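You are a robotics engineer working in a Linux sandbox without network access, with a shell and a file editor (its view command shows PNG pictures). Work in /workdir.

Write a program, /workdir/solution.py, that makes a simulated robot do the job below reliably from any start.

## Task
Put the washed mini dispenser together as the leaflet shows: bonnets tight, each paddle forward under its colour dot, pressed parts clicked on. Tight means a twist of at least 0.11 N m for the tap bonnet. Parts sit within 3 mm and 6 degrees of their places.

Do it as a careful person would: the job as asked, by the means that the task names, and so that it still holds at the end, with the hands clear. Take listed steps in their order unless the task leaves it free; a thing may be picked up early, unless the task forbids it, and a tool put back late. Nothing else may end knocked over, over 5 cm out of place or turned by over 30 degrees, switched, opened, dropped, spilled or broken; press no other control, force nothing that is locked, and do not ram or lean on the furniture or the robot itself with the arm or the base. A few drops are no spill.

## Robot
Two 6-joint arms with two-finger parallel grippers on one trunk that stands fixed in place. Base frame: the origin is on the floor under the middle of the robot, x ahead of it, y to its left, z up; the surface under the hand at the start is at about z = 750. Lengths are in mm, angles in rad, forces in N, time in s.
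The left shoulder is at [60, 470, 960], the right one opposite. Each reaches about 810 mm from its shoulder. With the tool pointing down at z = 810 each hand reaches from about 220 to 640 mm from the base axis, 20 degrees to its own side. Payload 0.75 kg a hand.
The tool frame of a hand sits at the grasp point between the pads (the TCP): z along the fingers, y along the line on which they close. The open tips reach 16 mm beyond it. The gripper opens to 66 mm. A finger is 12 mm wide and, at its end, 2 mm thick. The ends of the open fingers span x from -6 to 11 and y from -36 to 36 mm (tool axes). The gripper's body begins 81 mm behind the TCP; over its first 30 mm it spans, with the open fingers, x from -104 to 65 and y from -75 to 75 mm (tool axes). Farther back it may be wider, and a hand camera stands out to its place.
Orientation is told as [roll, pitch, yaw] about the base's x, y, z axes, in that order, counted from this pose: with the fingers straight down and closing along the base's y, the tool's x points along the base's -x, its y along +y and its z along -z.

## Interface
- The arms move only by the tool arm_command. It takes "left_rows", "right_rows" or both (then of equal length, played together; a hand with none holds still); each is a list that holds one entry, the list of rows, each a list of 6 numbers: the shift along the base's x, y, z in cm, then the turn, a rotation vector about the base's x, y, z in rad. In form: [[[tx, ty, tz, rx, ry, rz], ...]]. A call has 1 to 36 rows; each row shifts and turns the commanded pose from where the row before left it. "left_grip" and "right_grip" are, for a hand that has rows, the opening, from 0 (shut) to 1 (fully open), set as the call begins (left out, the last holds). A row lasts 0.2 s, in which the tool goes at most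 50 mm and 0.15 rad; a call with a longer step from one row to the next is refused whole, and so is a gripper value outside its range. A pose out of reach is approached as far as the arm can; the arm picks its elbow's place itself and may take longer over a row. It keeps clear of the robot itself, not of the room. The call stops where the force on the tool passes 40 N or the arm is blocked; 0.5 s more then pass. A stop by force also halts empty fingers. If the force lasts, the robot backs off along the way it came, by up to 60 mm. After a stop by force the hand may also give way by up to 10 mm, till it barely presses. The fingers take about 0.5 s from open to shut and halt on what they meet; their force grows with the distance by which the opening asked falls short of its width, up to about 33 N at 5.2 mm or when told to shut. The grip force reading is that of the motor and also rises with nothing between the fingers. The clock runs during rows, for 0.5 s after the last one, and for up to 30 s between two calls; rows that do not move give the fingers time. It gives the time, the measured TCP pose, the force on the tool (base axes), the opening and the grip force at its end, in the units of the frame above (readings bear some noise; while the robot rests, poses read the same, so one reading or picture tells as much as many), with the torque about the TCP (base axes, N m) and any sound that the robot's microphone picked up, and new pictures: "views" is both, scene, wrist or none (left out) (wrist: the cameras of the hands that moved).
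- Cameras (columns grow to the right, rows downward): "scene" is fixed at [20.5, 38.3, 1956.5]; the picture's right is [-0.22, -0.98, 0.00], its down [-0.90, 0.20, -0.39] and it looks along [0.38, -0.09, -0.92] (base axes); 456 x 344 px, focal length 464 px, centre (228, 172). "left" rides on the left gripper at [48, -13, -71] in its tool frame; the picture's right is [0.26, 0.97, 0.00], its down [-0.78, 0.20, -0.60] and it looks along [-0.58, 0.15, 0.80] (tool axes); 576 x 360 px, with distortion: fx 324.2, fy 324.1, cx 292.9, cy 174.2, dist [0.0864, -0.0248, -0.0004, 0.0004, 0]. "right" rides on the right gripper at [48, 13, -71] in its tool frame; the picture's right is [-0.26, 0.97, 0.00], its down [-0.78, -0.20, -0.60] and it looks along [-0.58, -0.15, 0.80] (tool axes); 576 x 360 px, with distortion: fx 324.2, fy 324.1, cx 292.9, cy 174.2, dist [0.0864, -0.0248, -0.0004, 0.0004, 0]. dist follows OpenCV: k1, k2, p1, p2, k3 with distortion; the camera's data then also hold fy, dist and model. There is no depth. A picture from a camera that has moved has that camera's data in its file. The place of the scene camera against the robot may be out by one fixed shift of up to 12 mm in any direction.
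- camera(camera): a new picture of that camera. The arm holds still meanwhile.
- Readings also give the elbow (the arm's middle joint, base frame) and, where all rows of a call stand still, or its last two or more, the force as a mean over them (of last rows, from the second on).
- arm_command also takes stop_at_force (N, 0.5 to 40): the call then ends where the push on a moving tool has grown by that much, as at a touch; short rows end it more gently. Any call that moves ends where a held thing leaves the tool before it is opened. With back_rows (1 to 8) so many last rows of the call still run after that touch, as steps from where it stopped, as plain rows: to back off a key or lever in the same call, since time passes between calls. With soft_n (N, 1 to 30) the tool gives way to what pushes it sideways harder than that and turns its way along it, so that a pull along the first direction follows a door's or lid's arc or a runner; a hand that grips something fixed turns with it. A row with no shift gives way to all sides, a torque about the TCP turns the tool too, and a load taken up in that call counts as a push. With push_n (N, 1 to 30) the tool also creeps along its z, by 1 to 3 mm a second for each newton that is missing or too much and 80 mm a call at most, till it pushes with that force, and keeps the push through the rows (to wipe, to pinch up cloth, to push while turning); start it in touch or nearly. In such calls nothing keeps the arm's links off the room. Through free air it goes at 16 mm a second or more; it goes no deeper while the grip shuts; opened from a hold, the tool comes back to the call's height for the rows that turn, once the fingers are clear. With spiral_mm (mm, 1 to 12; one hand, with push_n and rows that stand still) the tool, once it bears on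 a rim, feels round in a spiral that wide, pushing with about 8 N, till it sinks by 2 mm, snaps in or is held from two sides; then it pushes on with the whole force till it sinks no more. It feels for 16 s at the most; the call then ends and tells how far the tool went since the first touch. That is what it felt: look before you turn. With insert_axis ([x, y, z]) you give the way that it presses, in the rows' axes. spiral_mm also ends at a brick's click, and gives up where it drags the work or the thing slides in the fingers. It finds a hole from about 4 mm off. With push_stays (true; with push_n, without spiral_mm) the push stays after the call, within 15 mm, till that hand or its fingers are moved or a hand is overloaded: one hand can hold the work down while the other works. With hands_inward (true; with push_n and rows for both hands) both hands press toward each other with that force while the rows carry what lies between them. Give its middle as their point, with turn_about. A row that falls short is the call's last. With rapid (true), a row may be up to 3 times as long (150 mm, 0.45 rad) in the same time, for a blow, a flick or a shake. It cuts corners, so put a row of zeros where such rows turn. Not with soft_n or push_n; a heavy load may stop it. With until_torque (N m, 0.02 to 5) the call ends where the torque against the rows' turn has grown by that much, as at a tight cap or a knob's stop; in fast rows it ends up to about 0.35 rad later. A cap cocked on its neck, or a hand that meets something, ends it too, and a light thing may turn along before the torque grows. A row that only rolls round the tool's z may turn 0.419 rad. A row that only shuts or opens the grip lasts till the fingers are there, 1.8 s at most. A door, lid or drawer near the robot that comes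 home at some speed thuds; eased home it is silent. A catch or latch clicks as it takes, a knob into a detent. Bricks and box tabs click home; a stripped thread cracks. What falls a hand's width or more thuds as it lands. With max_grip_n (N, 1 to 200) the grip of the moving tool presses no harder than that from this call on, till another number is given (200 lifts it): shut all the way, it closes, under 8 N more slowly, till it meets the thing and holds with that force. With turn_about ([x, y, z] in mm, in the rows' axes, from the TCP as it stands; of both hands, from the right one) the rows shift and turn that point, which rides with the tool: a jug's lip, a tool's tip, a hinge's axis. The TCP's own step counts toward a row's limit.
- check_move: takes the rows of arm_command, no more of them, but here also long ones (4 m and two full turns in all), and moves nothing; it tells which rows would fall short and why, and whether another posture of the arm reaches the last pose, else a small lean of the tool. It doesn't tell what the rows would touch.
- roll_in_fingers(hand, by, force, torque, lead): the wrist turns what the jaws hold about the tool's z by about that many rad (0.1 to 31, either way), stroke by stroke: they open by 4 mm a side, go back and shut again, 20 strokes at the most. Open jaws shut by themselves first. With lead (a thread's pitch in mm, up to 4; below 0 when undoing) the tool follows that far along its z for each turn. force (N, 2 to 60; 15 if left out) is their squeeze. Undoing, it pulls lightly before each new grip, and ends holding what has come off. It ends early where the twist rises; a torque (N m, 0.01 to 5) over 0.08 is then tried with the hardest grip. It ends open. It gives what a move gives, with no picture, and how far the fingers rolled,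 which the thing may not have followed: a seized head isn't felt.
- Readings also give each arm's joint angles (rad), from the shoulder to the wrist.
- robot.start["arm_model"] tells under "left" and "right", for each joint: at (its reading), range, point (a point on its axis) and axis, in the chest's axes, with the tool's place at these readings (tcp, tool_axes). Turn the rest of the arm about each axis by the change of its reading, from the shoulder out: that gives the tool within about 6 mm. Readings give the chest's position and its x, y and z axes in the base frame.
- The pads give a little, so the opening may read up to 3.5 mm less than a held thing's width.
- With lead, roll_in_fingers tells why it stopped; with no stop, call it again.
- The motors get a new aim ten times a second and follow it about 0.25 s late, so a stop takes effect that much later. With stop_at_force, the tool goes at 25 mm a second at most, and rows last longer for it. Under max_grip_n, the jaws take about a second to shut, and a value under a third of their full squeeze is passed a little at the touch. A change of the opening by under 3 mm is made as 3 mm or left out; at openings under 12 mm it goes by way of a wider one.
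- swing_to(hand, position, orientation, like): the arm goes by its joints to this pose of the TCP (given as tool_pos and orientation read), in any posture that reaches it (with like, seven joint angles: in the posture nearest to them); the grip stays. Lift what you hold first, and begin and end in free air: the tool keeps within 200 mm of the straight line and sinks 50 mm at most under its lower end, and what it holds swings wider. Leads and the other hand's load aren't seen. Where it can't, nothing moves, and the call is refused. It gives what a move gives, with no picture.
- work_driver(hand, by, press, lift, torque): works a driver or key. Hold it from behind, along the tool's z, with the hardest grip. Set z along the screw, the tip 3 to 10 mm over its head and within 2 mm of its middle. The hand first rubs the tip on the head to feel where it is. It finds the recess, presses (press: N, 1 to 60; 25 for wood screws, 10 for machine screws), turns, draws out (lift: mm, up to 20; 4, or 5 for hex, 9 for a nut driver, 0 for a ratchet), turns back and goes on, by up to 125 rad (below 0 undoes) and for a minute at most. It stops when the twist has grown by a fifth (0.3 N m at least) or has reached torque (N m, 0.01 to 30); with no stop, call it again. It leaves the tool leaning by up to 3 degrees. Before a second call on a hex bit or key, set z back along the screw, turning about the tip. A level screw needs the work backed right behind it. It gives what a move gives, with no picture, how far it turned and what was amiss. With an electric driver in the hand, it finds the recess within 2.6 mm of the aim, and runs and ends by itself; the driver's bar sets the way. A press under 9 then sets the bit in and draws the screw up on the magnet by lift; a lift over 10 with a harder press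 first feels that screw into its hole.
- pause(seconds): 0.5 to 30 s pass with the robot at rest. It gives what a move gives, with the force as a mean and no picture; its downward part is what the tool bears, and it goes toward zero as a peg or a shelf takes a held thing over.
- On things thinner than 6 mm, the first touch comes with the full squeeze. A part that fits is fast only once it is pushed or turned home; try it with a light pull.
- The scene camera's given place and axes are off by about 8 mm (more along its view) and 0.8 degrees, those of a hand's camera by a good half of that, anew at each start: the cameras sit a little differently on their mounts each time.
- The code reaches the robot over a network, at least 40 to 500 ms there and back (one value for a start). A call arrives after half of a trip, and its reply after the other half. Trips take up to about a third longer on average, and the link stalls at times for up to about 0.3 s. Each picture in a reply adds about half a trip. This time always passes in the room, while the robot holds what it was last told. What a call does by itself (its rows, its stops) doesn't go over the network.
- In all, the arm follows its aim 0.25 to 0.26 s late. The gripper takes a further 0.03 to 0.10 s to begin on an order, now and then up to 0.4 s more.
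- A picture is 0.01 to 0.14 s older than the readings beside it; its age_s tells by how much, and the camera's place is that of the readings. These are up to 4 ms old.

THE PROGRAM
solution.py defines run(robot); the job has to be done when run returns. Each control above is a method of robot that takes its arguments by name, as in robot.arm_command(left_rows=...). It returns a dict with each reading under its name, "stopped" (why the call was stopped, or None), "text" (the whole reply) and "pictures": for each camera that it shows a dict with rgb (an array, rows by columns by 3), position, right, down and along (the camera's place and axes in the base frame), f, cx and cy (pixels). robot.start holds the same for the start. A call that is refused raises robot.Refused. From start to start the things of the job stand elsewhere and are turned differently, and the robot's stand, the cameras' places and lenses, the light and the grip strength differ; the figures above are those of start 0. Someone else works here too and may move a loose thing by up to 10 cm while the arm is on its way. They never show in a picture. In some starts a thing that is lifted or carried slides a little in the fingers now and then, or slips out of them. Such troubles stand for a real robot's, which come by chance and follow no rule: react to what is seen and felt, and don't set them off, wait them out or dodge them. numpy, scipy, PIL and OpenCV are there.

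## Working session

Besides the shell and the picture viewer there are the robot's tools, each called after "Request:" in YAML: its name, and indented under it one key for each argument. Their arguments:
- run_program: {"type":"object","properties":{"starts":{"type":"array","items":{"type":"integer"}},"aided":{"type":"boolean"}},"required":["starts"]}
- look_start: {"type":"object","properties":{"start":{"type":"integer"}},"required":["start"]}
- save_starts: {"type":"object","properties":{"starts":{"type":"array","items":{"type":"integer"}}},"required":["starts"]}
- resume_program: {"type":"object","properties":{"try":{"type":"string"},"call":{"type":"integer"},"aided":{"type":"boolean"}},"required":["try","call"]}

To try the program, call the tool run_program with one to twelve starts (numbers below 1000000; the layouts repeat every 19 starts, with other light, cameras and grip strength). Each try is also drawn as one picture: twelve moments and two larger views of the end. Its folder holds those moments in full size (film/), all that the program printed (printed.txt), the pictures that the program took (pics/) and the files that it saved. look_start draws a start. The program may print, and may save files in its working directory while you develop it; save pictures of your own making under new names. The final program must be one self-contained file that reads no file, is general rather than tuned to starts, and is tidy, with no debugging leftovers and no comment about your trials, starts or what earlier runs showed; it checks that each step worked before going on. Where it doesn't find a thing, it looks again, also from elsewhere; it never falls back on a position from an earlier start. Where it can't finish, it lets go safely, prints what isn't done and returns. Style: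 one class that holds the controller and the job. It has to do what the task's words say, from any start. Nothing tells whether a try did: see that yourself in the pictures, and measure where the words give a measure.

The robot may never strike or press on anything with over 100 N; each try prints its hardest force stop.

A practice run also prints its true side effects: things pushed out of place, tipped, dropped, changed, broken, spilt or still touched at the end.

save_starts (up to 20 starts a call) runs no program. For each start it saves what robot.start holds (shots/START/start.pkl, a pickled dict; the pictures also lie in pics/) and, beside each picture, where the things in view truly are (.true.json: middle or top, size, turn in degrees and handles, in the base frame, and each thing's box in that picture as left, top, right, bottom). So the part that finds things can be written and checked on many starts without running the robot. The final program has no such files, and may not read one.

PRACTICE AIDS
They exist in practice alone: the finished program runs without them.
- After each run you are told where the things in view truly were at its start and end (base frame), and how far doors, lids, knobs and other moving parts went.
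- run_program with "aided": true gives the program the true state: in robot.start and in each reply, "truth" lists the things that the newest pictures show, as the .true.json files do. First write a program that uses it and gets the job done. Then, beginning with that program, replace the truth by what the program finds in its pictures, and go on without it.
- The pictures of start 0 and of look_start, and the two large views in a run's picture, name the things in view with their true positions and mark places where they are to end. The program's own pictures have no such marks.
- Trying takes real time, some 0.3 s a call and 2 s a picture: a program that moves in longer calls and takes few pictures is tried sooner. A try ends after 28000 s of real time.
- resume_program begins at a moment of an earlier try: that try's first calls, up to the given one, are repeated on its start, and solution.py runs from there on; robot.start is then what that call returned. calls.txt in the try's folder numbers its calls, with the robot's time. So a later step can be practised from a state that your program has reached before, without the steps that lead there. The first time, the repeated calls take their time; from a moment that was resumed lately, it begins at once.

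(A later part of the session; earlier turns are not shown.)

```bash
cd /workdir; cat src/h_job.py; cat dev/devkit.py dev/xc.py dev/x10.py dev/mk.sh dev/xr.sh dev/v.sh
```

```text
    # ------------------------------------------------------------ fitting parts

    def place(self, seat, offset=(0, 0, 0)):
        """The pose of a part in its seat, or that far off it."""
        return self.where(seat.base) @ seat.pose @ frame(offset)

    def misfit(self, part, seat):
        """The step from a seat to the part, in the seat's frame; turns in which the part looks the same don't count."""
        pose = inv(self.place(seat)) @ self.where(part)
        period = 2 * np.pi / (part.kind.turns or 1000)
        return np.r_[pose[:3, 3], pose[:2, 2], (heading(pose[:2, 0]) + period / 2) % period - period / 2]

    def bring(self, arm, part, seat):
        """Holds the part just over where it enters its seat."""
        spin = self.best_spin(arm, part, self.place(seat, seat.stop))
        if spin is None:
            return False

        def joints(height):
            tool = self.tool_for(arm, part, self.place(seat, seat.entry - 3 * UP) @ spin)
            return self.above(arm, tool, self.foot(arm, part), height)

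        def check():
            view = self.snap(arm)
            self.check_dispenser(view, seat.base)
            return self.inspect(view, part)

        for _ in range(3):
            if not (self.travel(arm, joints(28)) and check()):
                return False
            self.state_of('seen', arm, part, seat)
            self.follow(arm, [joints(14)], pace=5.0)
            self.steer(arm, self.foot(arm, part), self.place(seat, seat.entry + 5 * UP)[:3, 3])
            if not check():
                return False
            self.state_of('seen', arm, part, seat)
            if norm(self.misfit(part, seat)[3:5]) < 3.5 * DEG:
                break
        twist = self.misfit(part, seat)[5] / self.where(arm)[2, 2]
        if abs(twist) > 0.5 * DEG:
            self.follow(arm, [arm.joints - twist * np.eye(6)[5]], pace=3.0)
        off = self.settle(arm, self.foot(arm, part), self.place(seat, seat.entry + 3 * UP)[:3, 3])
        self.state_of('settled', arm, part, seat)
        return off < 2

    def lower(self, arm, part, seat, drop, force, aside=0):
        """Takes the held part that much farther down, pushing with that force if it meets something. Gives its height."""
        offset = np.r_[seat.stop[:2], max(self.misfit(part, seat)[2] - drop, seat.stop[2])]
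        self.steer(arm, self.foot(arm, part), self.place(seat, offset + aside)[:3, 3], -force * UP)
        self.state_of(f'lower {drop} {force} {aside}', arm, part, seat)
        return self.misfit(part, seat)[2] - seat.stop[2]

    def insert(self, arm, part, seat):
        """Takes the held part from its seat's entry to where the hand lets go. On the rim it feels round for the way in."""
        rim = 2.2 if seat.way == "screw" else max(3.5, 0.5 * (seat.entry - seat.stop)[2])
        force, height, asides = 0, self.misfit(part, seat)[2] - seat.stop[2], list(ring(3, 0, sides=6))
        while height > 2 and force < 8 and self.holds(arm, part):
            before, height = height, self.lower(arm, part, seat, 8, force)
            while force and asides and height > max(before - 1, rim):
                height = self.lower(arm, part, seat, 8, 2, asides.pop())
            force += 2.5 * (before - height < 2)
        return height < rim and self.holds(arm, part)

    def press(self, part, seat):
        """Presses a part down with the shut fingertips till it clicks."""
        arm = self.right
        top, height = carried(self.place(seat), part.shape.high * UP), max(self.misfit(part, seat)[2], 0)
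        tool = self.best_tool(arm, top, HEEL, 0, [part])
        if tool is None or not self.travel(arm, self.above(arm, tool, HEEL, height + 14), grip=0):
            return
        self.settle(arm, HEEL, top + (height + 4) * UP, within=1.5, tries=2)
        for force in PUSHES:
            if not self.fast:
                self.steer(arm, HEEL, top, -force * UP)
                self.state_of(f'press {force} {carried(self.where(arm), HEEL) - top}', arm)
        self.relax(arm)
        self.loosen(part, doubts(0.5, 5, 1, 0))
        self.follow(arm, [self.lifted(arm, arm.joints, HEEL, 30)], pace=10.0)

    def push_in(self, part, seat):
        """Pushes the pan home with the shut fingertips."""
        arm, ahead, way = self.right, self.place(seat)[:3, 0], -self.misfit(part, seat)[0]
        tool = self.best_tool(arm, self.place(seat, (part.shape.low[0], 0, 13))[:3, 3], TOE, 0, [part], -(way + 12) * ahead)
        if tool is None or not self.travel(arm, self.joints_for(arm, frame(-(way + 12) * ahead) @ tool), grip=0):
            return
        for force in (2, 6):
            self.glide(arm, tool, force=force * ahead, pace=4.0)
            self.state_of(f'push in {force} {step_to(tool, self.where(arm)) * DG} {self.true("pan")} {self.true("mini disp")}', arm)
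        short = min(step_to(tool, self.where(arm))[:3] @ ahead + 1, 0)
        self.put(part, seat.pose @ frame((short, 0, 0)), doubts(1.5, 0.5, 0.5, 1), seat.base)
        self.glide(arm, frame(-25 * ahead + 20 * UP) @ self.where(arm), pace=10.0)

    def best_stroke(self, part, seat):
        """The arm, and the tool's poses in a bonnet's frame, for a long stroke with little lean and a well bent elbow."""
        choices, angles = [], np.arange(8, -9, -1) * STROKE_STEP
        for arm in (self.right, self.left):
            tree = self.obstacles(arm, but=[part, self.other(arm)])
            for lean in LEANS:
                tools = np.array([frame(part.kind.hold) @ tool_axes(angle, lean) @ frame(-HUB) for angle in angles])
                able = self.merits(arm, self.place(seat) @ tools, part.kind.width + 10, tree) > -np.inf
                able &= self.joints_for(arm, self.place(seat, seat.stop) @ tools)[:, 2] > 0.58 + 0.5 * lean
                runs = np.cumsum(~able)
                stroke = tools[able & (runs == np.bincount(runs, able).argmax())]
                choices.append((min(len(stroke), 10) + len(stroke) / 10 - 7 * lean - (arm is self.left), arm, stroke))
        self.log('strokes', [(c[1].name[0], len(c[2]), round(float(c[0]), 1)) for c in choices])
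        return max(choices, key=lambda choice: choice[0])[1:]

    def screw(self, part, seat):
        """Turns a bonnet down stroke by stroke, till it has gone its whole thread and twice resists the twist.

        The first stroke is made with open fingers, and tells the wrist's own friction.
        """
        arm, stroke = self.best_stroke(part, seat)
        width, height, resisted, twists = part.kind.width + 10, min(self.misfit(part, seat)[2], THREAD), 0, []

        def tools():
            return self.place(seat, max(height, 0) * UP) @ stroke

        if not ((arm is self.right or self.park(self.right)) and self.travel(arm, self.above(arm, tools()[0], HUB, 25), grip=width)):
            return
        for count in range(int(40 / (len(stroke) * STROKE_STEP))):
            if resisted or count % 4 == 0:
                view = self.snap(arm)
                self.check_dispenser(view, but=part)
                if not self.track(view, part, doubts(1, 4, 1, 0)):
                    break
                self.log('bonnet', self.misfit(part, seat) * DG)
                self.fast = resisted > 1 and height < 1
                if self.fast:
                    break
            if not count:
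                self.settle(arm, HUB, carried(tools()[0], HUB), within=1.0, tries=3)
            path = self.joints_for(arm, tools()[:4 if resisted or not count else None])
            turned = self.follow(arm, path, force=-3 * UP, grip=0 if count else width, wait=4, rest=3, max_grip_n=SQUEEZE["bonnet"])
            twists.append(-self.where(arm)[:3, 2] @ self.reply[arm.name + "_torque"])
            self.state_of(f'stroke {count} {height:.1f} twist {twists[-1]:.2f} off {carried(inv(self.place(seat)) @ self.where(arm), HUB)} {self.true("bonnet", self.place(seat)[:3, 3])} {self.true("mini disp")}', arm)
            if count and not (turned and self.holds(arm, part)):
                break
            resists = twists[-1] > min(twists) + TIGHT
            cocked, resisted = resists and height > THREAD / 2, (resisted + 1) * resists
            height -= (count and not cocked) * PITCH * (len(path) - 1) * STROKE_STEP / (2 * np.pi)
            self.loosen(self.dispenser, doubts(0.5, 0, 0, 0.2))
            self.put(part, seat.pose @ frame(max(height, 0) * UP), doubts(0.2, 1, 0.5, 0.1), seat.base)
            self.follow(arm, path[-2::-1], grip=0 if cocked else width, wait=2, rest=1)
        self.withdraw(arm, width)
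        self.park(self.left)

    def secure(self, arm, part, seat):
        """Lets go of an inserted part, and makes it fast in its own way. False if that didn't work."""
        self.fast = False
        for force in PUSHES if seat.way == "press" and not seat.stop[2] else ():
            if not self.fast:
                self.lower(arm, part, seat, 3, force)
        if not self.release(arm, part, seat.base):
            return False
        self.log('let go', self.misfit(part, seat) * DG, self.true(part.name, self.where(part)[:3, 3]))
        for _ in range(2):
            astray = (np.abs(self.misfit(part, seat)) > [40 if seat.way == "slide" else 5, 5, 12, 0.15, 0.15, 0.07]).any()
            if seat.way == "lay" or astray or self.seated(part, seat):
                break
            {"press": self.press, "slide": self.push_in, "screw": self.screw}[seat.way](part, seat)
            if not self.confirm(arm, part):
                return False
        return self.seated(part, seat)

    def seated(self, part, seat):
        """Whether a part shows in its seat. A click or a rising twist is needed where due, and vouches for the last millimetres."""
        misfit, due = self.misfit(part, seat), seat.way in ("press", "screw")
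        self.log('misfit', part.name, misfit * DG, self.true(part.name, self.where(part)[:3, 3]), self.true('mini disp'))
        slack = 2 if seat.way == "press" or part.name == "spring" else 1
        return ((self.fast or not due) and norm(misfit[:3]) < 2.8 * slack
                and norm(misfit[3:5]) < 5 * slack * DEG and abs(misfit[5]) < 4.5 * DEG)

    def fit(self, seat, spares):
        """Fits one of these parts in its seat, trying anew after what goes wrong; gives that part, or None."""
        arm = self.right
        for attempt in range(7):
            part = min(spares, key=lambda part: (part.anchor is None, part.parent is None))
            if part.anchor is None and not self.locate(part):
                return None
            if part.parent is not arm:
                plan = self.plan(arm, part, self.resting(part), self.place(seat, seat.stop))
                if part.parent is None and plan.merit < -5 and self.relay(part, self.place(seat, seat.stop), plan.merit):
                    continue
                if plan.merit == -np.inf or not self.take(part, plan):
                    self.free_hand(arm)
                    continue
            brought = self.bring(arm, part, seat)
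            if brought and self.insert(arm, part, seat):
                if self.secure(arm, part, seat):
                    return part
            else:
                self.relax(arm)
                if attempt % 3 == 2 or not (brought and self.holds(arm, part)):
                    self.free_hand(arm)
        return None

    # ------------------------------------------------------------ the job

    def seats(self):
        """The leaflet's steps. entry is where a part first meets its seat, and stop where the hand lets go of it."""
        def seat(name, place, way, entry, stop=(0, 0, 0), base=self.dispenser):
            return Record(name=name, base=base, pose=frame(place), way=way, entry=np.array(entry), stop=np.array(stop))

        def at_taps(name, height, way, entry, stop=0):
            return [seat(name.format(colour), (*tap[:2], height), way, entry * UP, stop * UP) for colour, tap in TAPS.items()]

        collar, pan = self.parts[1], self.parts[4]
        return [seat("baffle", PEG - 14.5 * UP, "press", 15 * UP, 8 * UP), seat("collar", TANK - 39 * UP, "lay", 14 * UP),
                seat("spike", 8 * UP, "press", 14 * UP, base=collar), seat("filter", BOSS - 8.8 * UP, "press", 10 * UP),
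                seat("pan", (-89.2, 0, 8), "slide", (-26, 0, 10), (-26, 0, 0)), seat("grille", 18 * UP, "lay", 6 * UP, base=pan),
                *at_taps("plunger", 150, "lay", 17), *at_taps("spring", 164.3, "lay", 38, 8),
                *at_taps("bonnet", 158.8, "screw", 21, THREAD), *at_taps("{} paddle", 186.2, "press", 16)]

    def get_bearings(self):
        """Finds the dispenser and its parts, and learns the errors of arms and cameras on the way."""
        for arm in (self.right, self.left):
            self.calibrate_camera(self.take_view(arm))
        if not (self.park(self.left) and self.find_dispenser(self.right)):
            return False
        for arm, parts in ((self.right, self.parts[4:]), (self.left, self.parts[:4])):
            self.calibrate(arm, VIEWS[arm.name])
            if arm is self.right:
                self.put(self.surroundings, self.where(self.dispenser), doubts(0.1, 0.1, 0.01, 0.01))
            self.survey(arm, carried(self.where(self.surroundings), SPOTS[arm.name][:6]), parts)
            self.park(arm)
        return True

    def draw_near(self):
        """Slides the dispenser toward the right arm where its tank is too far off."""
        pose = self.where(self.dispenser)
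        beyond = norm((carried(pose, TANK) - SHOULDER["right"] - self.state[self.right.index[6:9]])[:2]) - TANK_REACH
        self.log('beyond', beyond)
        if beyond > 15:
            self.shift(self.right, pose[:3, :3] @ [-0.96, -0.4, 0] * beyond)

    def slide_back(self):
        """Slides the dispenser back to near where it stood."""
        for _ in range(2):
            way = step_to(self.where(self.dispenser), self.where(self.surroundings))[:3] * [1, 1, 0]
            self.log('displaced', way)
            if norm(way) > 38:
                self.shift(self.right, way - 25 * unit(way))

    def work(self):
        """Does the job; gives the steps that are left."""
        steps, spares = self.seats(), list(self.parts)
        if self.get_bearings():
            self.checkpoint('surveyed')
            self.draw_near()
            while steps:
                if steps[0].way == "slide":
                    self.slide_back()
                self.tag = steps[0].name
                part = self.fit(steps[0], [part for part in spares if part.name == steps[0].name])
                if part is None:
                    break
                spares.remove(part)
                steps.pop(0)
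        return steps


import pickle, time, traceback, os
np.set_printoptions(linewidth=200, suppress=True, precision=2)
DG = np.array([1, 1, 1, 57.3, 57.3, 57.3])


class Loader(pickle.Unpickler):
    def persistent_load(s, i): return Record


class Counted:
    def __init__(s, robot):
        s.robot, s.start, s.Refused, s.n, s.calls, s.truth, s.owner = robot, robot.start, robot.Refused, 0, [], {}, None
        s.note(robot.start)

    def note(s, r):
        for t in r.get('truth') or []:
            L = s.truth.setdefault(t['name'], [])
            L[:] = [u for u in L if np.linalg.norm(np.subtract(u['centre'], t['centre'])) > 12 and t['name'] in ('tap spring', 'tap plunger', 'tap bonnet', 'parts tray')][-3:] + [t]

    def __getattr__(s, name):
        f = getattr(s.robot, name)
        def g(**kw):
            t = time.time(); r = f(**kw); s.n += 1; s.note(r)
            s.calls.append(dict(n=s.n, name=name, kw=kw, real=time.time() - t, reply={k: v for k, v in r.items() if k != 'pictures'}))
            for l in r['text'].split('\n'):
                if s.owner and not l.startswith(('t:', 'left_', 'right_', 'chest', 'right joints', 'left joints', 'taken', 'stops so far')): s.owner.log('   >>', l[:300])
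            return r
        return g


class Dev(Assembler):
    def __init__(s, robot):
        s.pics = []; s.tag = ''; s.t0 = time.time(); s.lines = open('dev.txt', 'w')
        super().__init__(Counted(robot))

    def log(s, *a):
        print(f"[{s.robot.n} {time.time()-s.t0:.0f}s]", *a, file=s.lines, flush=True)

    def take_view(s, arm):
        v = super().take_view(arm); picture = s.reply['pictures'][arm.name]; v.no = len(s.pics)
        s.pics.append(dict(tag=s.tag, h=arm.name, pic=picture, n=s.robot.n, width=arm.width, joints=arm.joints, cam=s.where(arm.camera), tool=s.where(arm), fits=[],
                           things={i: s.where(t) for i, t in enumerate(s.things) if t.anchor is not None}, truth=s.robot.calls[-1]['reply'].get('truth') if s.robot.calls else None))
        return v

    def observe(s, view, thing, *a, **k):
        ok = super().observe(view, thing, *a, **k); f = s.last_fit; name = getattr(thing, 'name', 'fingers')
        s.log('pic', view.no, view.arm.name, name, 'OK' if ok else 'NO', f and f"share {f.share:.2f} n {f.count} surprise {f.surprise:.1f} step {f.step*DG}")
        s.pics[view.no]['fits'].append((name, bool(ok), inv(s.where(view.arm.camera)) @ s.where(thing)))
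        s.pics[view.no]['cam'] = s.where(view.arm.camera); s.pics[view.no]['tool'] = s.where(view.arm)
        return ok

    def state_of(s, tag, arm, part=None, goal=None):
        r = s.reply
        s.log(tag, 'F', np.array(r[arm.name + '_contact_force']), 'w', arm.width, 'q3 %.2f' % arm.joints[2], 'lag', ((arm.aim - command(arm.joints)) * 1e3).round(),
              *(['part', (s.misfit(part, goal) if isinstance(goal, Record) else step_to(goal, s.where(part))) * DG] if part else []), 'Tz', r[arm.name + '_torque'][2], s.true(part.name, s.where(part)[:3, 3]) if part else '', '')

    def true(s, name, near=None):
        L = [t for t in s.reply.get('truth') or [] if name in t['name']]
        if near is not None: L = sorted(L, key=lambda t: norm(t['centre'] - near))[:1]
        return ' '.join(f"<{t['centre']} yaw {t.get('yaw')} tilt {t.get('tilt')} z {t.get('foot_top_z')}>" for t in L)

    def checkpoint(s, name):
        d = {k: v for k, v in vars(s).items() if k not in ('robot', 'pics', 'lines', 't0', 'last_fit')}
        pickle.dump(d, open(f'cp_{s.robot.n}.pkl', 'wb')); s.log('CHECKPOINT', name, s.robot.n)

    def dump(s):
        pickle.dump(dict(pics=s.pics, calls=s.robot.calls, start=s.robot.start), open('log.pkl', 'wb'))


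def run(robot):
    if globals().get('RESUME'):
        j = Dev.__new__(Dev); j.pics = []; j.fast = False; j.t0 = time.time(); j.lines = open('dev.txt', 'w'); j.robot = Counted(robot)
        vars(j).update(Loader(open('/workdir/runs/' + RESUME + '.pkl', 'rb')).load()); j.robot.n = int(RESUME.split('_')[-1])
        for p in j.parts: p.kind = KINDS[p.name]; p.shape = p.kind.pinched if p.parent in (j.left, j.right) else p.kind.shape
        j.dispenser.shape = dispenser_model()
    else:
        j = Dev(robot)
    j.robot.owner = j
    try:
        experiment(j)
    except Exception:
        traceback.print_exc(); j.log(traceback.format_exc())
    j.dump(); print('calls', j.robot.n, 'pics', len(j.pics), 'real', round(time.time() - j.t0))
def steps_from(j, first, last=14, skip=()):
    steps = j.seats()
    if not hasattr(j, 'done'): j.done = {}
    for k in range(first, last):
        if k in skip: continue
        j.tag = steps[k].name; j.log('STEP', k, j.tag)
        if k == 4: j.slide_back()
        part = j.fit(steps[k], [p for p in j.parts if p.name == steps[k].name and p.number not in j.done.values()])
        if part is None: j.log('FAILED', k); print('FAILED', k, j.tag); return
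        j.done[k] = part.number; j.checkpoint(f'done {k} {j.tag}')
    j.park(j.right); j.snap(j.right); j.log('FINISHED')

def experiment(j):
    j.log('bearings', j.get_bearings()); j.checkpoint('surveyed')
    j.draw_near(); j.checkpoint('near')
    steps_from(j, 0)
#!/bin/bash
cd /workdir; cat src/[a-y]_*.py dev/devkit.py dev/xc.py dev/$1.py > solution.py; python3 -c "import solution"
#!/bin/bash
# xr.sh RUN/cp_N firststep [last] : build a resume experiment
cd /workdir; cat > dev/x11.py <<F

RESUME = '$1'
def experiment(j):
    steps_from(j, $2, ${3:-14})
F
dev/mk.sh x11
#!/bin/bash
# v.sh RUN [from-pattern] : compact log
sed -n "/${2:-.}/,\$p" /workdir/runs/$1/dev.txt | cut -c1-230 | sed 's/  */ /g; s/\[ /[/g; s/ \]/]/g; s/ [0-9]*s\]/]/' | grep -v "${3:-dispenser OK}"
```

```bash
cd /workdir; cp -r src src_ctx10; dev/v.sh 032_start103 "STEP 5" "dispenser OK\|route\|NO None" | cut -c1-220 | head -90
```

```text
[282] STEP 5 grille
[282] plan right grille None
[282] spot grille (-200, -30, 0) 9
[282] spot grille (-195, -30, 0) 10
[282] spot grille (-210, -30, 0) 10
[282] spot grille (-220, -30, 0) 8
[282] plan right grille lean 28 here 2.0 there 2.5 q [1.08 0.86 1.17 -0.52 0.91 1.38]
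[282] plan right grille lean 28 here 2.1 there 2.5 q [1.08 0.86 1.17 -0.52 0.91 1.38]
[282] plan right grille lean 28 here 0.1 there 2.5 q [1.08 0.86 1.17 -0.52 0.91 1.38]
[282] plan right grille lean 25 here -0.9 there 0.5 q [1.07 0.87 1.14 -0.44 0.94 1.31]
[282] plan left grille None
[282] plan right grille lean 0 here 3.7 there 0.3 q [0.97 0.87 1.16 0.04 1.07 -2.2]
[284] pic 74 right grille OK share 0.94 n 310 surprise 1.7 step [0.36 -0.61 -0.72 0.06 0.14 -0.03]
[288] at grasp [0.21 0.06 0.5 0.01 -0.21 0.16]
[289] width 6.7 33.2
[291] pic 75 right grille OK share 0.97 n 222 surprise 0.6 step [-0.06 -0.1 0.23 -0.36 0.32 0.28]
[291] spin merit 0.7753191463191684
[294] set F [-0.5 -0.9 2.9] w 6.7 q3 1.15 lag [0. 24. -2. -5. 3. 5.] part [0.59 -0.12 4.31 -0.01 0.73 -0.31] Tz -0.01 <[353.0, -21.0, 762.0] yaw 90.0 tilt 1 z [755.0, 770.0]> 
[295] set F [-7.2 -10. 7.8] w 6.7 q3 1.15 lag [2. 32. 2. -2. 1. 5.] part [1.17 1.3 0.05 0.48 0.83 -0.33] Tz -0.03 <[354.0, -20.0, 757.0] yaw 90.0 tilt 1 z [750.0, 765.0]> 
[299] pic 76 right grille OK share 0.92 n 329 surprise 4.5 step [-1.83 -1.81 10.53 1.47 -0.33 0.13]
[299] plan right grille None
[299] spot grille (-200, -30, 0) 9
[299] spot grille (-195, -30, 0) 11
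[299] spot grille (-210, -30, 0) 11
[299] spot grille (-220, -30, 0) 9
[299] plan right grille lean 28 here 1.6 there 2.5 q [1.09 0.86 1.17 -0.52 0.91 1.38]
[299] plan right grille lean 28 here 1.7 there 2.5 q [1.09 0.86 1.17 -0.52 0.91 1.38]
[299] plan right grille lean 28 here -0.3 there 2.5 q [1.09 0.86 1.17 -0.52 0.91 1.38]
[299] plan right grille lean 25 here -1.3 there 0.7 q [1.07 0.87 1.14 -0.44 0.94 1.31]
[299] plan left grille None
[299] plan right grille None
[299] plan right grille None
[299] spot grille (-200, -30, 0) 9
[299] spot grille (-195, -30, 0) 11
[299] spot grille (-210, -30, 0) 11
[299] spot grille (-220, -30, 0) 9
[299] plan right grille lean 28 here 1.6 there 2.5 q [1.09 0.86 1.17 -0.52 0.91 1.38]
[299] plan right grille lean 28 here 1.7 there 2.5 q [1.09 0.86 1.17 -0.52 0.91 1.38]
[299] plan right grille lean 28 here -0.3 there 2.5 q [1.09 0.86 1.17 -0.52 0.91 1.38]
[299] plan right grille lean 25 here -1.3 there 0.7 q [1.07 0.87 1.14 -0.44 0.94 1.31]
[299] plan left grille None
[299] plan right grille None
[299] plan right grille None
[299] spot grille (-200, -30, 0) 9
[299] spot grille (-195, -30, 0) 11
[299] spot grille (-210, -30, 0) 11
[299] spot grille (-220, -30, 0) 9
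[299] plan right grille lean 28 here 1.6 there 2.5 q [1.09 0.86 1.17 -0.52 0.91 1.38]
[299] plan right grille lean 28 here 1.7 there 2.5 q [1.09 0.86 1.17 -0.52 0.91 1.38]
[299] plan right grille lean 28 here -0.3 there 2.5 q [1.09 0.86 1.17 -0.52 0.91 1.38]
[299] plan right grille lean 25 here -1.3 there 0.7 q [1.07 0.87 1.14 -0.44 0.94 1.31]
[299] plan left grille None
[299] plan right grille None
[299] plan right grille None
[299] spot grille (-200, -30, 0) 9
[299] spot grille (-195, -30, 0) 11
[299] spot grille (-210, -30, 0) 11
[299] spot grille (-220, -30, 0) 9
[299] plan right grille lean 28 here 1.6 there 2.5 q [1.09 0.86 1.17 -0.52 0.91 1.38]
[299] plan right grille lean 28 here 1.7 there 2.5 q [1.09 0.86 1.17 -0.52 0.91 1.38]
[299] plan right grille lean 28 here -0.3 there 2.5 q [1.09 0.86 1.17 -0.52 0.91 1.38]
[299] plan right grille lean 25 here -1.3 there 0.7 q [1.07 0.87 1.14 -0.44 0.94 1.31]
[299] plan left grille None
[299] plan right grille None
[299] plan right grille None
[299] spot grille (-200, -30, 0) 9
[299] spot grille (-195, -30, 0) 11
[299] spot grille (-210, -30, 0) 11
[299] spot grille (-220, -30, 0) 9
[299] plan right grille lean 28 here 1.6 there 2.5 q [1.09 0.86 1.17 -0.52 0.91 1.38]
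[299] plan right grille lean 28 here 1.7 there 2.5 q [1.09 0.86 1.17 -0.52 0.91 1.38]
[299] plan right grille lean 28 here -0.3 there 2.5 q [1.09 0.86 1.17 -0.52 0.91 1.38]
[299] plan right grille lean 25 here -1.3 there 0.7 q [1.07 0.87 1.14 -0.44 0.94 1.31]
[299] plan left grille None
[299] plan right grille None
[299] plan right grille None
[299] spot grille (-200, -30, 0) 9
[299] spot grille (-195, -30, 0) 11
[299] spot grille (-210, -30, 0) 11
[299] spot grille (-220, -30, 0) 9
[299] plan right grille lean 28 here 1.6 there 2.5 q [1.09 0.86 1.17 -0.52 0.91 1.38]
[299] plan right grille lean 28 here 1.7 there 2.5 q [1.09 0.86 1.17 -0.52 0.91 1.38]
[299] plan right grille lean 28 here -0.3 there 2.5 q [1.09 0.86 1.17 -0.52 0.91 1.38]
[299] plan right grille lean 25 here -1.3 there 0.7 q [1.07 0.87 1.14 -0.44 0.94 1.31]
[299] plan left grille None
[299] plan right grille None
[299] FAILED 5
```

```bash
cd /workdir; cat dev/s3.py dev/tt.py; python3 dev/s3.py 032_start103 74,75,76 3; python3 dev/tt.py 032_start103 grille | head -30
```

```text
# s3.py RUN idx,idx,... [cols] [zoomname] : pictures with the fitted models drawn
exec(open('/workdir/dev/load.py').read())
log=pickle.load(open(f'/workdir/runs/{sys.argv[1]}/log.pkl','rb')); P=log['pics']
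idx=[int(a) for a in sys.argv[2].split(',')] if ':' not in sys.argv[2] else list(range(*[int(a) for a in sys.argv[2].split(':')]))
cols=int(sys.argv[3]) if len(sys.argv)>3 else 2
zn=sys.argv[4] if len(sys.argv)>4 else None
DM=dispenser_model(); L=[]; lab=[]
for i in idx:
    p=P[i]; v=prepare(p['pic'])
    items=[(KINDS[n].pinched if T[2,3]<135 and n=='plunger' else KINDS[n].shape if n in KINDS else DM,T,()) for n,ok,T in p['fits'] if n!='fingers']
    if zn:
        for n,ok,T in p['fits']:
            if n==zn: L+=[zoom(v,KINDS[n].shape,T,size=300,pad=1.5,show=False),zoom(v,KINDS[n].shape,T,size=300,pad=1.5)]; lab+=[f"{i} n{p['n']}",ok]; break
    else: L.append(overlay(v,items,scale=1 if len(idx)>2 else 1.5)); lab.append(f"{i} n{p['n']}")
tile(L,cols,labels=lab)
# tt.py RUN name[,name] : changes of the truth
import pickle,sys,numpy as np
log=pickle.load(open(f'/workdir/runs/{sys.argv[1]}/log.pkl','rb')); last={}
a,b=(int(x) for x in sys.argv[3].split(':')) if len(sys.argv)>3 else (0,9999)
for c in log['calls']:
    for name in sys.argv[2].split(','):
        k=[(t['centre'],t['yaw'],t['tilt'],t['foot_top_z']) for t in c['reply'].get('truth') or [] if name in t['name']]
        if k and last.get(name)!=k:
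            if a<=c['n']<=b: print(c['n'],name,str(k).replace('.0',''),'tool',np.round(c['reply']['right_tool_pos']),c['reply']['right_gripper_width'])
            last[name]=k
1 grille [([527, -285, 769], -90, 0, [762, 776])] tool [ 350. -228. 1061.] 65.9
60 grille [([527, -285, 769], -90, 0, [762, 776]), ([882, 402, 778], -92, 0, [776, 779])] tool [ 308. -448. 1084.] 46.1
64 grille [([527, -285, 769], -90, 0, [762, 776])] tool [ 307. -448. 1084.] 46.1
66 grille [([527, -285, 769], -90, 0, [762, 776]), ([882, 402, 778], -92, 0, [776, 779])] tool [ 307. -448. 1084.] 46.1
68 grille [([527, -285, 769], -90, 0, [762, 776])] tool [ 307. -448. 1085.] 46.1
71 grille [([527, -285, 769], -90, 0, [762, 776]), ([882, 402, 778], -92, 0, [776, 779])] tool [ 306. -448. 1085.] 46.1
79 grille [([527, -285, 769], -90, 0, [762, 776])] tool [ 306. -448. 1086.] 46.1
158 grille [([527, -285, 769], -90, 0, [762, 776]), ([882, 402, 778], -92, 0, [776, 779])] tool [ 309. -448. 1086.] 65.9
162 grille [([527, -285, 769], -90, 0, [762, 776])] tool [ 308. -449. 1086.] 65.9
199 grille [([527, -285, 769], -90, 0, [762, 776]), ([882, 402, 778], -92, 0, [776, 779])] tool [ 308. -448. 1084.] 65.6
205 grille [([527, -285, 769], -90, 0, [762, 776])] tool [ 307. -448. 1084.] 65.6
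290 grille [([526, -285, 802], -90, 1, [795, 810])] tool [ 515. -283.  820.] 6.7
291 grille [([527, -285, 803], -90, 1, [795, 810])] tool [ 515. -283.  820.] 6.7
292 grille [([295, -7, 883], 89, 0, [876, 890])] tool [300.  -1. 901.] 6.7
293 grille [([346, -14, 779], 91, 0, [772, 786])] tool [352.  -8. 797.] 6.7
294 grille [([353, -21, 762], 90, 1, [755, 770])] tool [360. -15. 780.] 6.7
295 grille [([354, -20, 757], 90, 1, [750, 765])] tool [361. -15. 775.] 6.7
296 grille [([354, -20, 758], 90, 1, [750, 765])] tool [361. -15. 776.] 6.7
297 grille [([354, -20, 757], 90, 0, [750, 764])] tool [362. -15. 776.] 21.8
```

View /workdir/tmp/a.png

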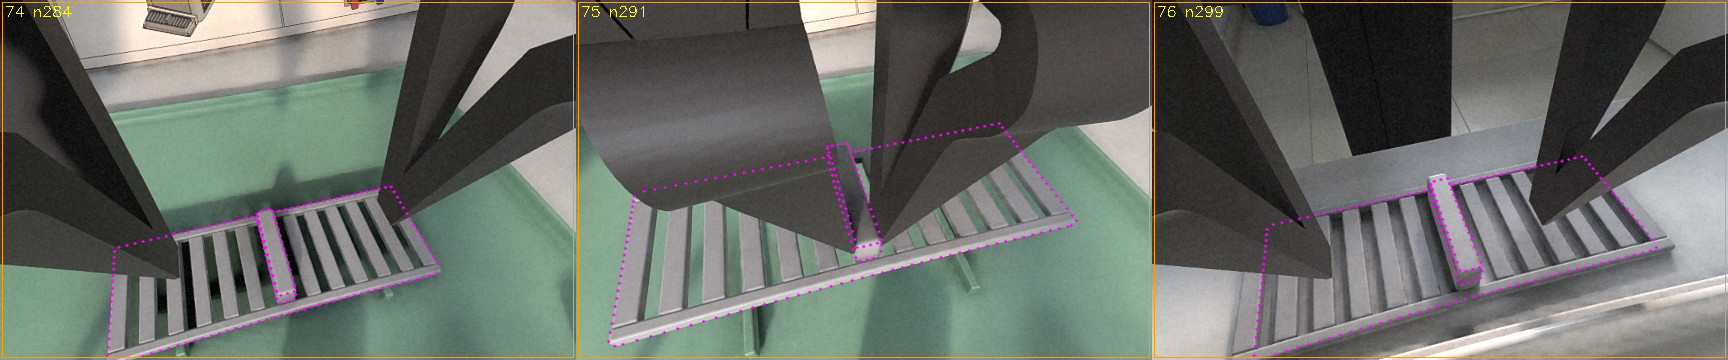

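```bash
cd /workdir; dev/v.sh 032_start106 "STEP 4" "dispenser OK\|route\|NO None\|^.[0-9]*. spot\|plan" | cut -c1-220 | head -120
```

```text
[205] STEP 4 pan
[205] displaced [-3.79 1.55 -0.]
[205] displaced [-3.79 1.55 -0.]
[207] pic 51 right pan OK share 1.00 n 312 surprise 1.5 step [-0.67 0.29 -0.17 0.08 0.1 0.19]
[211] at grasp [0.31 0.67 0.83 0.07 0.06 -0.27]
[212] width 1.9 30.2
[214] pic 52 right pan OK share 0.91 n 94 surprise 0.5 step [0.06 -0.09 -0.28 0.3 0.32 0.39]
[214] spin merit 3.589543984798948
[216] pic 53 right pan OK share 0.93 n 95 surprise 0.4 step [-0.02 -0.11 -0.05 -0.06 0.04 0.05]
[216] seen F [-0.2 0.2 3.] w 1.9 q3 1.65 lag [-4. 19. -1. 5. 2. 1.] part [-27.51 -2.23 32.9 -0.35 -0.49 0.33] Tz 0.02 <[334.0, -94.0, 803.0] yaw -90.0 tilt 1 z [790.0, 816.0]> 
[219] pic 54 right pan OK share 0.95 n 95 surprise 0.7 step [-0.07 -0.16 -0.23 -0.07 -0.01 0.02]
[219] seen F [0.6 1.6 2.9] w 1.9 q3 1.64 lag [-0. 19. -1. 1. -1. -1.] part [-26.08 -0.37 14.83 -0.2 -0.33 -0.07] Tz -0.05 <[336.0, -92.0, 785.0] yaw -90.0 tilt 1 z [772.0, 798.0]> 
[220] settled F [0.4 0.3 2.6] w 1.9 q3 1.64 lag [-0. 19. 0. 2. -2. -0.] part [-25.56 -0.2 13.08 -0.3 -0.33 0.] Tz -0.02 <[336.0, -91.0, 783.0] yaw -90.0 tilt 1 z [770.0, 796.0]> 
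[221] lower 8 0 0 F [0. 0. 2.5] w 1.9 q3 1.64 lag [0. 21. 0. 5. 0. -2.] part [-25.28 0.25 5.83 -0.3 -0.33 -0.1] Tz 0.0 <[336.0, -91.0, 775.0] yaw -90.0 tilt 1 z [763.0, 788.0]> 
[222] lower 8 0.0 0 F [-4.3 -6.9 1.1] w 1.9 q3 1.64 lag [0. 20. 0. 5. -5. 0.] part [-25.95 -0.77 0.29 -0.08 0.01 -0.1] Tz 0.05 <[336.0, -91.0, 770.0] yaw -90.0 tilt 1 z [758.0, 783.0]> 
[226] pic 55 right pan OK share 0.96 n 301 surprise 0.6 step [0.75 -0.41 0.04 -0.17 0.48 -0.1]
[226] let go [-26.42 -0.51 0.21 0.26 -0.24 0.26] <[336.0, -91.0, 770.0] yaw -90.0 tilt 0 z [758.0, 782.0]>
[226] misfit pan [-26.42 -0.51 0.21 0.26 -0.24 0.26] <[336.0, -91.0, 770.0] yaw -90.0 tilt 0 z [758.0, 782.0]> <[451.0, -90.0, 870.0] yaw -90.0 tilt 0 z [750.0, 989.0]>
[226] tool merit 3.440212490308907 [1.13 0.58 1.77 -0.62 0.74 1.68] 25.000000000000004
[229] push in 2 [-1.85 0.65 -0.25 -0.02 0.35 -0.07] <[362.0, -91.0, 770.0] yaw -90.0 tilt 0 z [758.0, 782.0]> <[451.0, -90.0, 870.0] yaw -90.0 tilt 0 z [750.0, 989.0]> F [-7.3 -6.3 2.9] w 0.0 q3 1.77 lag [-10. 17. -7. -1
[230] push in 6 [-1.13 -2.59 -2.13 -0.07 0.33 -0.51] <[362.0, -91.0, 770.0] yaw -90.0 tilt 0 z [758.0, 782.0]> <[451.0, -90.0, 870.0] yaw -90.0 tilt 0 z [750.0, 989.0]> F [-5.5 5.6 -1.4] w 0.0 q3 1.77 lag [-17. -3. -3. -
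[232] pic 56 right pan OK share 0.83 n 370 surprise 1.2 step [0.11 -0.57 -0.98 -0.3 0.25 0.31]
[232] misfit pan [-0.99 0.36 -0.01 -0.4 -0.24 0.03] <[362.0, -91.0, 770.0] yaw -90.0 tilt 0 z [758.0, 782.0]> <[451.0, -90.0, 870.0] yaw -90.0 tilt 0 z [750.0, 989.0]>
[232] misfit pan [-0.99 0.36 -0.01 -0.4 -0.24 0.03] <[362.0, -91.0, 770.0] yaw -90.0 tilt 0 z [758.0, 782.0]> <[451.0, -90.0, 870.0] yaw -90.0 tilt 0 z [750.0, 989.0]>
[232] CHECKPOINT done 4 pan 232
[232] STEP 5 grille
[234] pic 57 right grille OK share 0.83 n 314 surprise 1.9 step [0.8 -0.12 -0.36 -0.47 0.07 0.05]
[238] at grasp [0.12 0.94 0.34 0.05 0.03 0.25]
[239] width 6.8 30.0
[241] pic 58 right grille OK share 0.96 n 236 surprise 0.8 step [-0.04 -0.33 -0.12 -0.69 0.36 0.28]
[241] spin merit -0.7970007842240908
[244] set F [-1.3 -1.7 2.3] w 6.8 q3 1.40 lag [4. 23. -7. -5. 2. 7.] part [1.24 -2.89 3.16 0.26 0.67 -0.6] Tz -0.01 <[292.0, -34.0, 760.0] yaw 90.0 tilt 1 z [753.0, 768.0]> 
[245] set F [-3.1 -7.6 9.1] w 6.8 q3 1.40 lag [8. 32. 2. -0. -7. -0.] part [2.42 -0.9 0.61 0.75 0.38 -0.61] Tz -0.08 <[293.0, -32.0, 757.0] yaw 90.0 tilt 0 z [750.0, 764.0]> 
[249] pic 59 right grille OK share 0.79 n 340 surprise 3.9 step [4.69 -2.42 4.93 0.45 -3.64 -0.5]
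[252] pic 60 right grille OK share 0.62 n 307 surprise 3.3 step [-0.64 1.9 1.55 -0.01 0.04 -0.06]
[256] at grasp [-0.71 0.43 -2.89 -0.58 0.44 -0.23]
[257] width 6.8 29.5
[259] pic 61 right grille OK share 0.72 n 226 surprise 3.7 step [0.74 2.49 1.56 0.97 2.13 -2.21]
[259] pic 61 right grille OK share 0.78 n 226 surprise 2.8 step [0.59 2.19 0.18 2.81 1.39 -2.68]
[259] pic 61 right grille OK share 0.78 n 216 surprise 2.6 step [0.74 3.88 1.81 3.29 0.86 -2.93]
[259] spin merit 1.839962557704681
[261] pic 62 right pan NO share 0.49 n 167 surprise 2.4 step [0.06 -0.51 -0.78 0.13 0.77 -0.19]
[261] pic 62 right grille OK share 0.80 n 227 surprise 0.6 step [0.02 -0.05 0.12 -0.06 -0.05 0.07]
[261] pic 62 right grille OK share 0.79 n 225 surprise 0.6 step [0.07 -0.09 0.33 -0.11 0.04 0.11]
[261] pic 62 right grille OK share 0.81 n 237 surprise 1.8 step [-1.35 0.18 1.8 -2. -4.2 -0.93]
[261] seen F [2.3 7.9 -3.6] w 6.8 q3 1.77 lag [-0. -17. 3. -8. -4. 1.] part [-0.4 -2.61 29.96 -1.4 -0.06 -1.14] Tz -0.17 <[358.0, -94.0, 815.0] yaw 87.0 tilt 3 z [805.0, 825.0]> 
[264] pic 63 right pan OK share 0.83 n 158 surprise 5.5 step [-1.28 -0.99 -0.58 0.09 1.54 -0.68]
[264] pic 63 right grille OK share 0.82 n 227 surprise 0.6 step [0.03 0.02 0.01 0.01 0.03 0.11]
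[264] seen F [-2. -1.1 2.] w 6.8 q3 1.77 lag [1. 20. -1. -3. 1. -2.] part [1.11 0.9 11.95 -0.57 -0.13 -1.87] Tz 0.08 <[359.0, -91.0, 797.0] yaw 88.0 tilt 3 z [787.0, 806.0]> 
[270] settled F [1.8 3.6 0.3] w 6.8 q3 1.78 lag [0. 7. 0. -6. -0. 0.] part [-0.8 -0.39 8.4 -0.14 1.17 0.17] Tz -0.09 <[357.0, -93.0, 792.0] yaw 90.0 tilt 3 z [782.0, 803.0]> 
[271] lower 8 0 0 F [-2.5 -4.5 8.6] w 6.8 q3 1.78 lag [-5. 28. -4. 7. -8. -16.] part [0.17 -0.56 4.74 -0.1 0.63 -0.13] Tz -0.06 <[358.0, -92.0, 790.0] yaw 90.0 tilt 2 z [782.0, 798.0]> 
[272] lower 8 0.0 0 F [-1.3 -1.8 9.2] w 6.8 q3 1.78 lag [0. 29. 0. -5. -9. 0.] part [0.38 -0.08 4.83 -0.16 0.58 0.02] Tz -0.21 <[358.0, -92.0, 790.0] yaw 90.0 tilt 2 z [782.0, 798.0]> 
[273] lower 8 2.5 0 F [-0.8 2.5 13.2] w 6.8 q3 1.78 lag [-2. 34. -1. 11. -3. -10.] part [0.81 1.29 4.99 -0.58 0.37 0.41] Tz -0.2 <[359.0, -91.0, 790.0] yaw 90.0 tilt 2 z [782.0, 798.0]> 
[274] lower 8 2 [2.84 -1.64 0.] F [-2.7 1. 7.5] w 7.1 q3 1.78 lag [-7. 28. 2. 2. -0. -4.] part [1.73 0.8 2.46 -0.42 0.18 0.19] Tz 0.02 <[360.0, -91.0, 788.0] yaw 91.0 tilt 3 z [777.0, 798.0]> 
[275] lower 8 2.5 0 F [0.8 -0.9 6.3] w 7.1 q3 1.78 lag [6. 29. 2. 1. 2. -8.] part [1.53 -0.19 2.37 -0.39 0.12 -0.39] Tz 0.15 <[359.0, -92.0, 787.0] yaw 90.0 tilt 3 z [777.0, 798.0]> 
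[276] lower 8 5.0 0 F [0.1 0.4 8.3] w 7.1 q3 1.79 lag [-2. 30. 2. 12. -5. -16.] part [-0.06 -0.28 0.71 -0.24 -0.26 -1.09] Tz -0.04 <[358.0, -92.0, 786.0] yaw 90.0 tilt 4 z [774.0, 798.0]> 
[280] pic 64 right grille OK share 0.66 n 246 surprise 1.3 step [0.25 -3.27 0.96 1. -0.01 0.49]
[280] let go [-0.07 -0.52 -2.89 1.3 -0.29 -1.52] <[359.0, -92.0, 779.0] yaw 90.0 tilt 8 z [762.0, 796.0]>
[280] misfit grille [-0.07 -0.52 -2.89 1.3 -0.29 -1.52] <[359.0, -92.0, 779.0] yaw 90.0 tilt 8 z [762.0, 796.0]> <[449.0, -93.0, 870.0] yaw -88.0 tilt 0 z [750.0, 989.0]>
[282] pic 65 right grille OK share 0.69 n 227 surprise 1.7 step [-0.61 -0.34 0.17 0.02 0.06 -0.03]
[285] at grasp [-0.56 0.56 -0.85 -0.23 0.35 0.56]
[286] width 7.8 30.0
[288] pic 66 right grille OK share 0.89 n 234 surprise 2.4 step [0.15 -0.89 -0.82 -0.75 1.43 1.98]
[288] spin merit 0.38335327889739634
[290] pic 67 right pan OK share 0.57 n 156 surprise 4.0 step [-0.03 -1.36 -1.31 -0.01 -0.46 0.27]
[290] pic 67 right grille OK share 0.91 n 232 surprise 1.3 step [-0.03 -0.04 0.02 -0.07 -0.09 -0.23]
[290] seen F [-4. -8. 1.] w 6.8 q3 1.77 lag [3. 19. -9. -4. 5. 1.] part [0.89 -0.68 31.08 -1.33 0.06 -0.33] Tz 0.05 <[359.0, -92.0, 813.0] yaw 91.0 tilt 2 z [805.0, 821.0]> 
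[293] pic 68 right pan OK share 0.82 n 151 surprise 2.2 step [0.56 -0.27 -0.32 0.23 -0.13 0.06]
[293] pic 68 right grille OK share 0.92 n 233 surprise 1.8 step [-0.07 0.01 0.04 -0. -0.17 -0.3]
[293] seen F [0.2 0.9 3.] w 6.8 q3 1.77 lag [0. 20. 0. 2. -3. -5.] part [0.44 -1.07 11.67 -1.11 0.57 -0.02] Tz -0.13 <[359.0, -92.0, 794.0] yaw 91.0 tilt 1 z [786.0, 802.0]> 
[294] settled F [0.4 1.8 2.7] w 6.8 q3 1.77 lag [-0. 21. -1. 2. 1. -2.] part [-0.13 0.59 9.66 -1. 0.18 0.26] Tz -0.15 <[359.0, -90.0, 792.0] yaw 91.0 tilt 1 z [784.0, 799.0]> 
[295] lower 8 0 0 F [-3.9 -3.2 8.6] w 6.8 q3 1.77 lag [-2. 28. 0. 0. -4. 2.] part [0.95 0.77 6.16 -0.76 -0.03 0.38] Tz -0.08 <[360.0, -90.0, 789.0] yaw 91.0 tilt 1 z [781.0, 797.0]> 
[296] lower 8 0.0 0 F [-2.8 -4. 10.1] w 6.8 q3 1.77 lag [0. 32. 0. 0. -7. 0.] part [0.95 0.77 6.16 -0.76 -0.03 0.38] Tz -0.12 <[360.0, -90.0, 789.0] yaw 91.0 tilt 1 z [781.0, 797.0]> 
[297] lower 8 2.5 0 F [-2.8 -3. 13.4] w 6.8 q3 1.77 lag [-0. 37. 4. 5. -6. -0.] part [1.6 2.03 6.85 -0.9 -0.19 0.53] Tz -0.16 <[360.0, -89.0, 789.0] yaw 91.0 tilt 1 z [781.0, 797.0]> 
[298] lower 8 2 [2.84 -1.64 0.] F [-6. -5.1 12.9] w 6.8 q3 1.77 lag [-7. 35. 2. 2. -2. 2.] part [2.07 2.07 5.83 -0.82 -0.25 0.61] Tz -0.01 <[361.0, -89.0, 789.0] yaw 92.0 tilt 1 z [781.0, 797.0]> 
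[299] lower 8 2 [-0. -3.27 0.] F [-0.9 -2.1 9.7] w 6.8 q3 1.77 lag [2. 33. 3. 9. 10. -9.] part [1.56 0.94 5.78 -1.1 0.22 0.36] Tz 0.08 <[361.0, -90.0, 789.0] yaw 91.0 tilt 2 z [781.0, 797.0]> 
[300] lower 8 2 [-2.84 -1.64 0.] F [-0.7 -4.4 9.3] w 6.8 q3 1.77 lag [7. 35. 2. 8. 7. -9.] part [0.54 0.29 6.36 -1.37 0.57 0.15] Tz 0.05 <[360.0, -91.0, 789.0] yaw 91.0 tilt 2 z [780.0, 797.0]> 
[301] lower 8 2 [-2.84 1.64 0.] F [-2.4 -7.6 11.] w 6.8 q3 1.77 lag [9. 34. 4. -0. -13. 2.] part [0.46 -0.22 5.83 -1.3 0.79 0.05] Tz -0.09 <[360.0, -91.0, 789.0] yaw 91.0 tilt 2 z [780.0, 797.0]> 
[302] lower 8 2 [0. 3.27 0.] F [-1. -1.4 12.1] w 6.8 q3 1.77 lag [0. 34. 2. 0. -10. -0.] part [0.82 3.36 5.48 -1.39 0.11 0.67] Tz -0.22 <[360.0, -88.0, 789.0] yaw 92.0 tilt 2 z [780.0, 798.0]> 
[303] lower 8 2 [2.84 1.64 0.] F [-6.4 -6.7 10.7] w 6.8 q3 1.77 lag [-9. 34. 4. 4. -11. 2.] part [2.14 3.98 6.12 -1.5 -0.01 0.79] Tz 0.02 <[361.0, -87.0, 789.0] yaw 92.0 tilt 2 z [780.0, 798.0]> 
[304] lower 8 5.0 0 F [0.2 0.1 14.1] w 6.8 q3 1.77 lag [4. 42. 5. 7. 12. -4.] part [1.65 4.17 6.29 -1.59 0.01 0.72] Tz 0.06 <[361.0, -88.0, 789.0] yaw 92.0 tilt 2 z [780.0, 798.0]> 
[305] lower 8 7.5 0 F [-1.4 -1.7 16.3] w 6.8 q3 1.77 lag [0. 44. 7. 16. 6. -2.] part [1.92 3. 5.62 -1.67 0.31 0.63] Tz 0.15 <[361.0, -88.0, 789.0] yaw 92.0 tilt 3 z [779.0, 798.0]> 
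[306] spin merit 2.1339074895412784
[308] set F [0.6 2. 2.8] w 6.8 q3 1.61 lag [-1. 20. 6. -3. -7. 0.] part [0.93 0.61 5.48 0.47 -0.25 -0.35] Tz -0.08 <[293.0, -32.0, 762.0] yaw 90.0 tilt 1 z [754.0, 771.0]> 
[309] set F [-2.1 -4.7 10.] w 6.8 q3 1.61 lag [-0. 30. 2. -1. -5. 4.] part [0.31 0.55 0.09 0.18 -0.06 0.16] Tz -0.03 <[292.0, -33.0, 757.0] yaw 91.0 tilt 1 z [750.0, 765.0]> 
[313] pic 69 right grille OK share 0.90 n 320 surprise 0.3 step [0.1 -0.59 0.23 -0.04 -0.18 -0.25]
[315] pic 70 right grille OK share 0.91 n 306 surprise 0.9 step [0.1 -0.02 -0.26 0.04 -0.09 0.04]
[318] at grasp [-0.64 0.61 -0.3 0.22 0.01 0.24]
[319] width 6.8 30.4
[321] pic 71 right grille OK share 0.78 n 209 surprise 3.8 step [0.87 3.09 1.47 -1.43 1.79 0.64]
[321] pic 71 right grille OK share 0.87 n 211 surprise 3.2 step [1.28 3.7 2.08 -4.03 1.62 0.89]
[321] pic 71 right grille OK share 0.82 n 212 surprise 2.9 step [1.67 2.37 4.35 -1.39 3.62 1.16]
[321] spin merit -1.1919060126175745
[323] pic 72 right pan OK share 0.63 n 195 surprise 2.0 step [-0.71 0.26 -0.67 0.13 -0.12 -0.13]
[323] pic 72 right grille OK share 0.80 n 213 surprise 1.0 step [-0.06 -0.01 0.05 -0.14 -0.17 -0.01]
[323] pic 72 right grille OK share 0.79 n 214 surprise 0.3 step [-0.07 -0. 0.07 -0.21 -0.2 0.01]
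[323] pic 72 right grille OK share 0.77 n 219 surprise 2.6 step [-1.02 -0.9 3.69 2.07 -5.25 -1.57]
[323] seen F [3. 8. -3.7] w 6.8 q3 1.77 lag [-1. -16. 5. 4. -4. -3.] part [1.06 -1.12 30.8 -1.72 -0.14 -0.87] Tz -0.08 <[357.0, -93.0, 813.0] yaw 90.0 tilt 2 z [805.0, 822.0]> 
[326] pic 73 right pan OK share 0.82 n 175 surprise 3.1 step [0.03 -0.15 -1.12 0.25 0.01 -0.21]
[326] pic 73 right grille OK share 0.81 n 214 surprise 0.4 step [-0.02 -0.04 0.06 0. -0.03 0.02]
[326] seen F [-2.6 -2.6 2.3] w 6.8 q3 1.77 lag [2. 15. 2. 0. -4. 1.] part [1.81 -1.5 9.49 -0.92 0.25 -0.31] Tz -0.01 <[357.0, -93.0, 793.0] yaw 91.0 tilt 1 z [785.0, 800.0]> 
[329] settled F [1.8 3.4 0.2] w 6.8 q3 1.77 lag [0. 7. 0. -3. 2. 0.] part [-0.47 -0.09 8.77 -1.04 0.59 0.27] Tz -0.12 <[356.0, -92.0, 791.0] yaw 91.0 tilt 1 z [783.0, 800.0]> 
[330] lower 8 0 0 F [-2.8 -2.8 5.1] w 7.1 q3 1.77 lag [-2. 25. 0. 5. -0. -10.] part [1.31 0.89 4.05 -0.99 0.03 0.11] Tz 0.03 <[357.0, -91.0, 787.0] yaw 91.0 tilt 2 z [778.0, 797.0]> 
[331] lower 8 0.0 0 F [-2.1 -4.1 6.7] w 7.1 q3 1.77 lag [0. 24. 0. 5. 0. -2.] part [1.07 0.55 3.14 -0.92 0.1 0.01] Tz 0.01 <[357.0, -91.0, 787.0] yaw 91.0 tilt 2 z [777.0, 796.0]> 
[332] lower 8 2.5 0 F [-2.6 -1.6 7.5] w 7.1 q3 1.77 lag [0. 30. 2. 4. 2. -2.] part [0.64 1.01 2.99 -0.81 -0.1 -0.16] Tz 0.03 <[357.0, -91.0, 786.0] yaw 91.0 tilt 2 z [776.0, 796.0]> 
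[333] lower 8 5.0 0 F [0.6 1.6 8.4] w 7.1 q3 1.77 lag [2. 32. 3. 7. 7. -5.] part [1.17 0.74 1.3 -0.8 -0.27 -0.25] Tz -0.07 <[357.0, -91.0, 784.0] yaw 91.0 tilt 4 z [772.0, 796.0]> 
[337] pic 74 right grille OK share 0.71 n 160 surprise 2.4 step [-1.56 -3.7 4.6 0.44 0.13 0.66]
[337] let go [2.88 -0.42 -4.24 0.39 -0.45 -0.32] <[358.0, -91.0, 779.0] yaw 91.0 tilt 8 z [762.0, 796.0]>
[337] misfit grille [2.88 -0.42 -4.24 0.39 -0.45 -0.32] <[358.0, -91.0, 779.0] yaw 91.0 tilt 8 z [762.0, 796.0]> <[449.0, -93.0, 870.0] yaw -88.0 tilt 0 z [750.0, 989.0]>
[339] pic 75 right grille OK share 0.67 n 239 surprise 2.5 step [0.14 -0. -1.21 0.19 0.05 0.09]
[342] at grasp [-0.19 0.3 -1.14 -0.02 -0.1 0.38]
[343] width 7.8 30.8
[345] pic 76 right grille OK share 0.82 n 229 surprise 1.5 step [0.39 0.8 0.64 -0.09 0.68 1.49]
[345] spin merit -0.4593642983686088
[347] pic 77 right pan OK share 0.57 n 172 surprise 2.9 step [0.84 -0.58 -1.29 0.08 0.02 0.1]
[347] pic 77 right grille OK share 0.78 n 228 surprise 1.3 step [-0.07 -0.02 0.04 -0. -0.09 -0.22]
[347] pic 77 right grille OK share 0.78 n 228 surprise 0.3 step [-0.07 -0.02 0.04 -0.03 -0.1 -0.24]
[347] pic 77 right grille OK share 0.77 n 241 surprise 2.1 step [-1.03 -1.4 3.42 -1.26 -2.78 -0.77]
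[347] seen F [-2.9 -7. 1.] w 6.8 q3 1.77 lag [4. 20. -10. 2. 8. -3.] part [1.08 -1.34 30.83 -1.6 -0.12 -0.74] Tz 0.19 <[355.0, -92.0, 814.0] yaw 90.0 tilt 2 z [805.0, 822.0]> 
[350] pic 78 right pan OK share 0.82 n 163 surprise 2.2 step [-0.27 0.24 -0.59 0.21 -0.06 -0.09]
```

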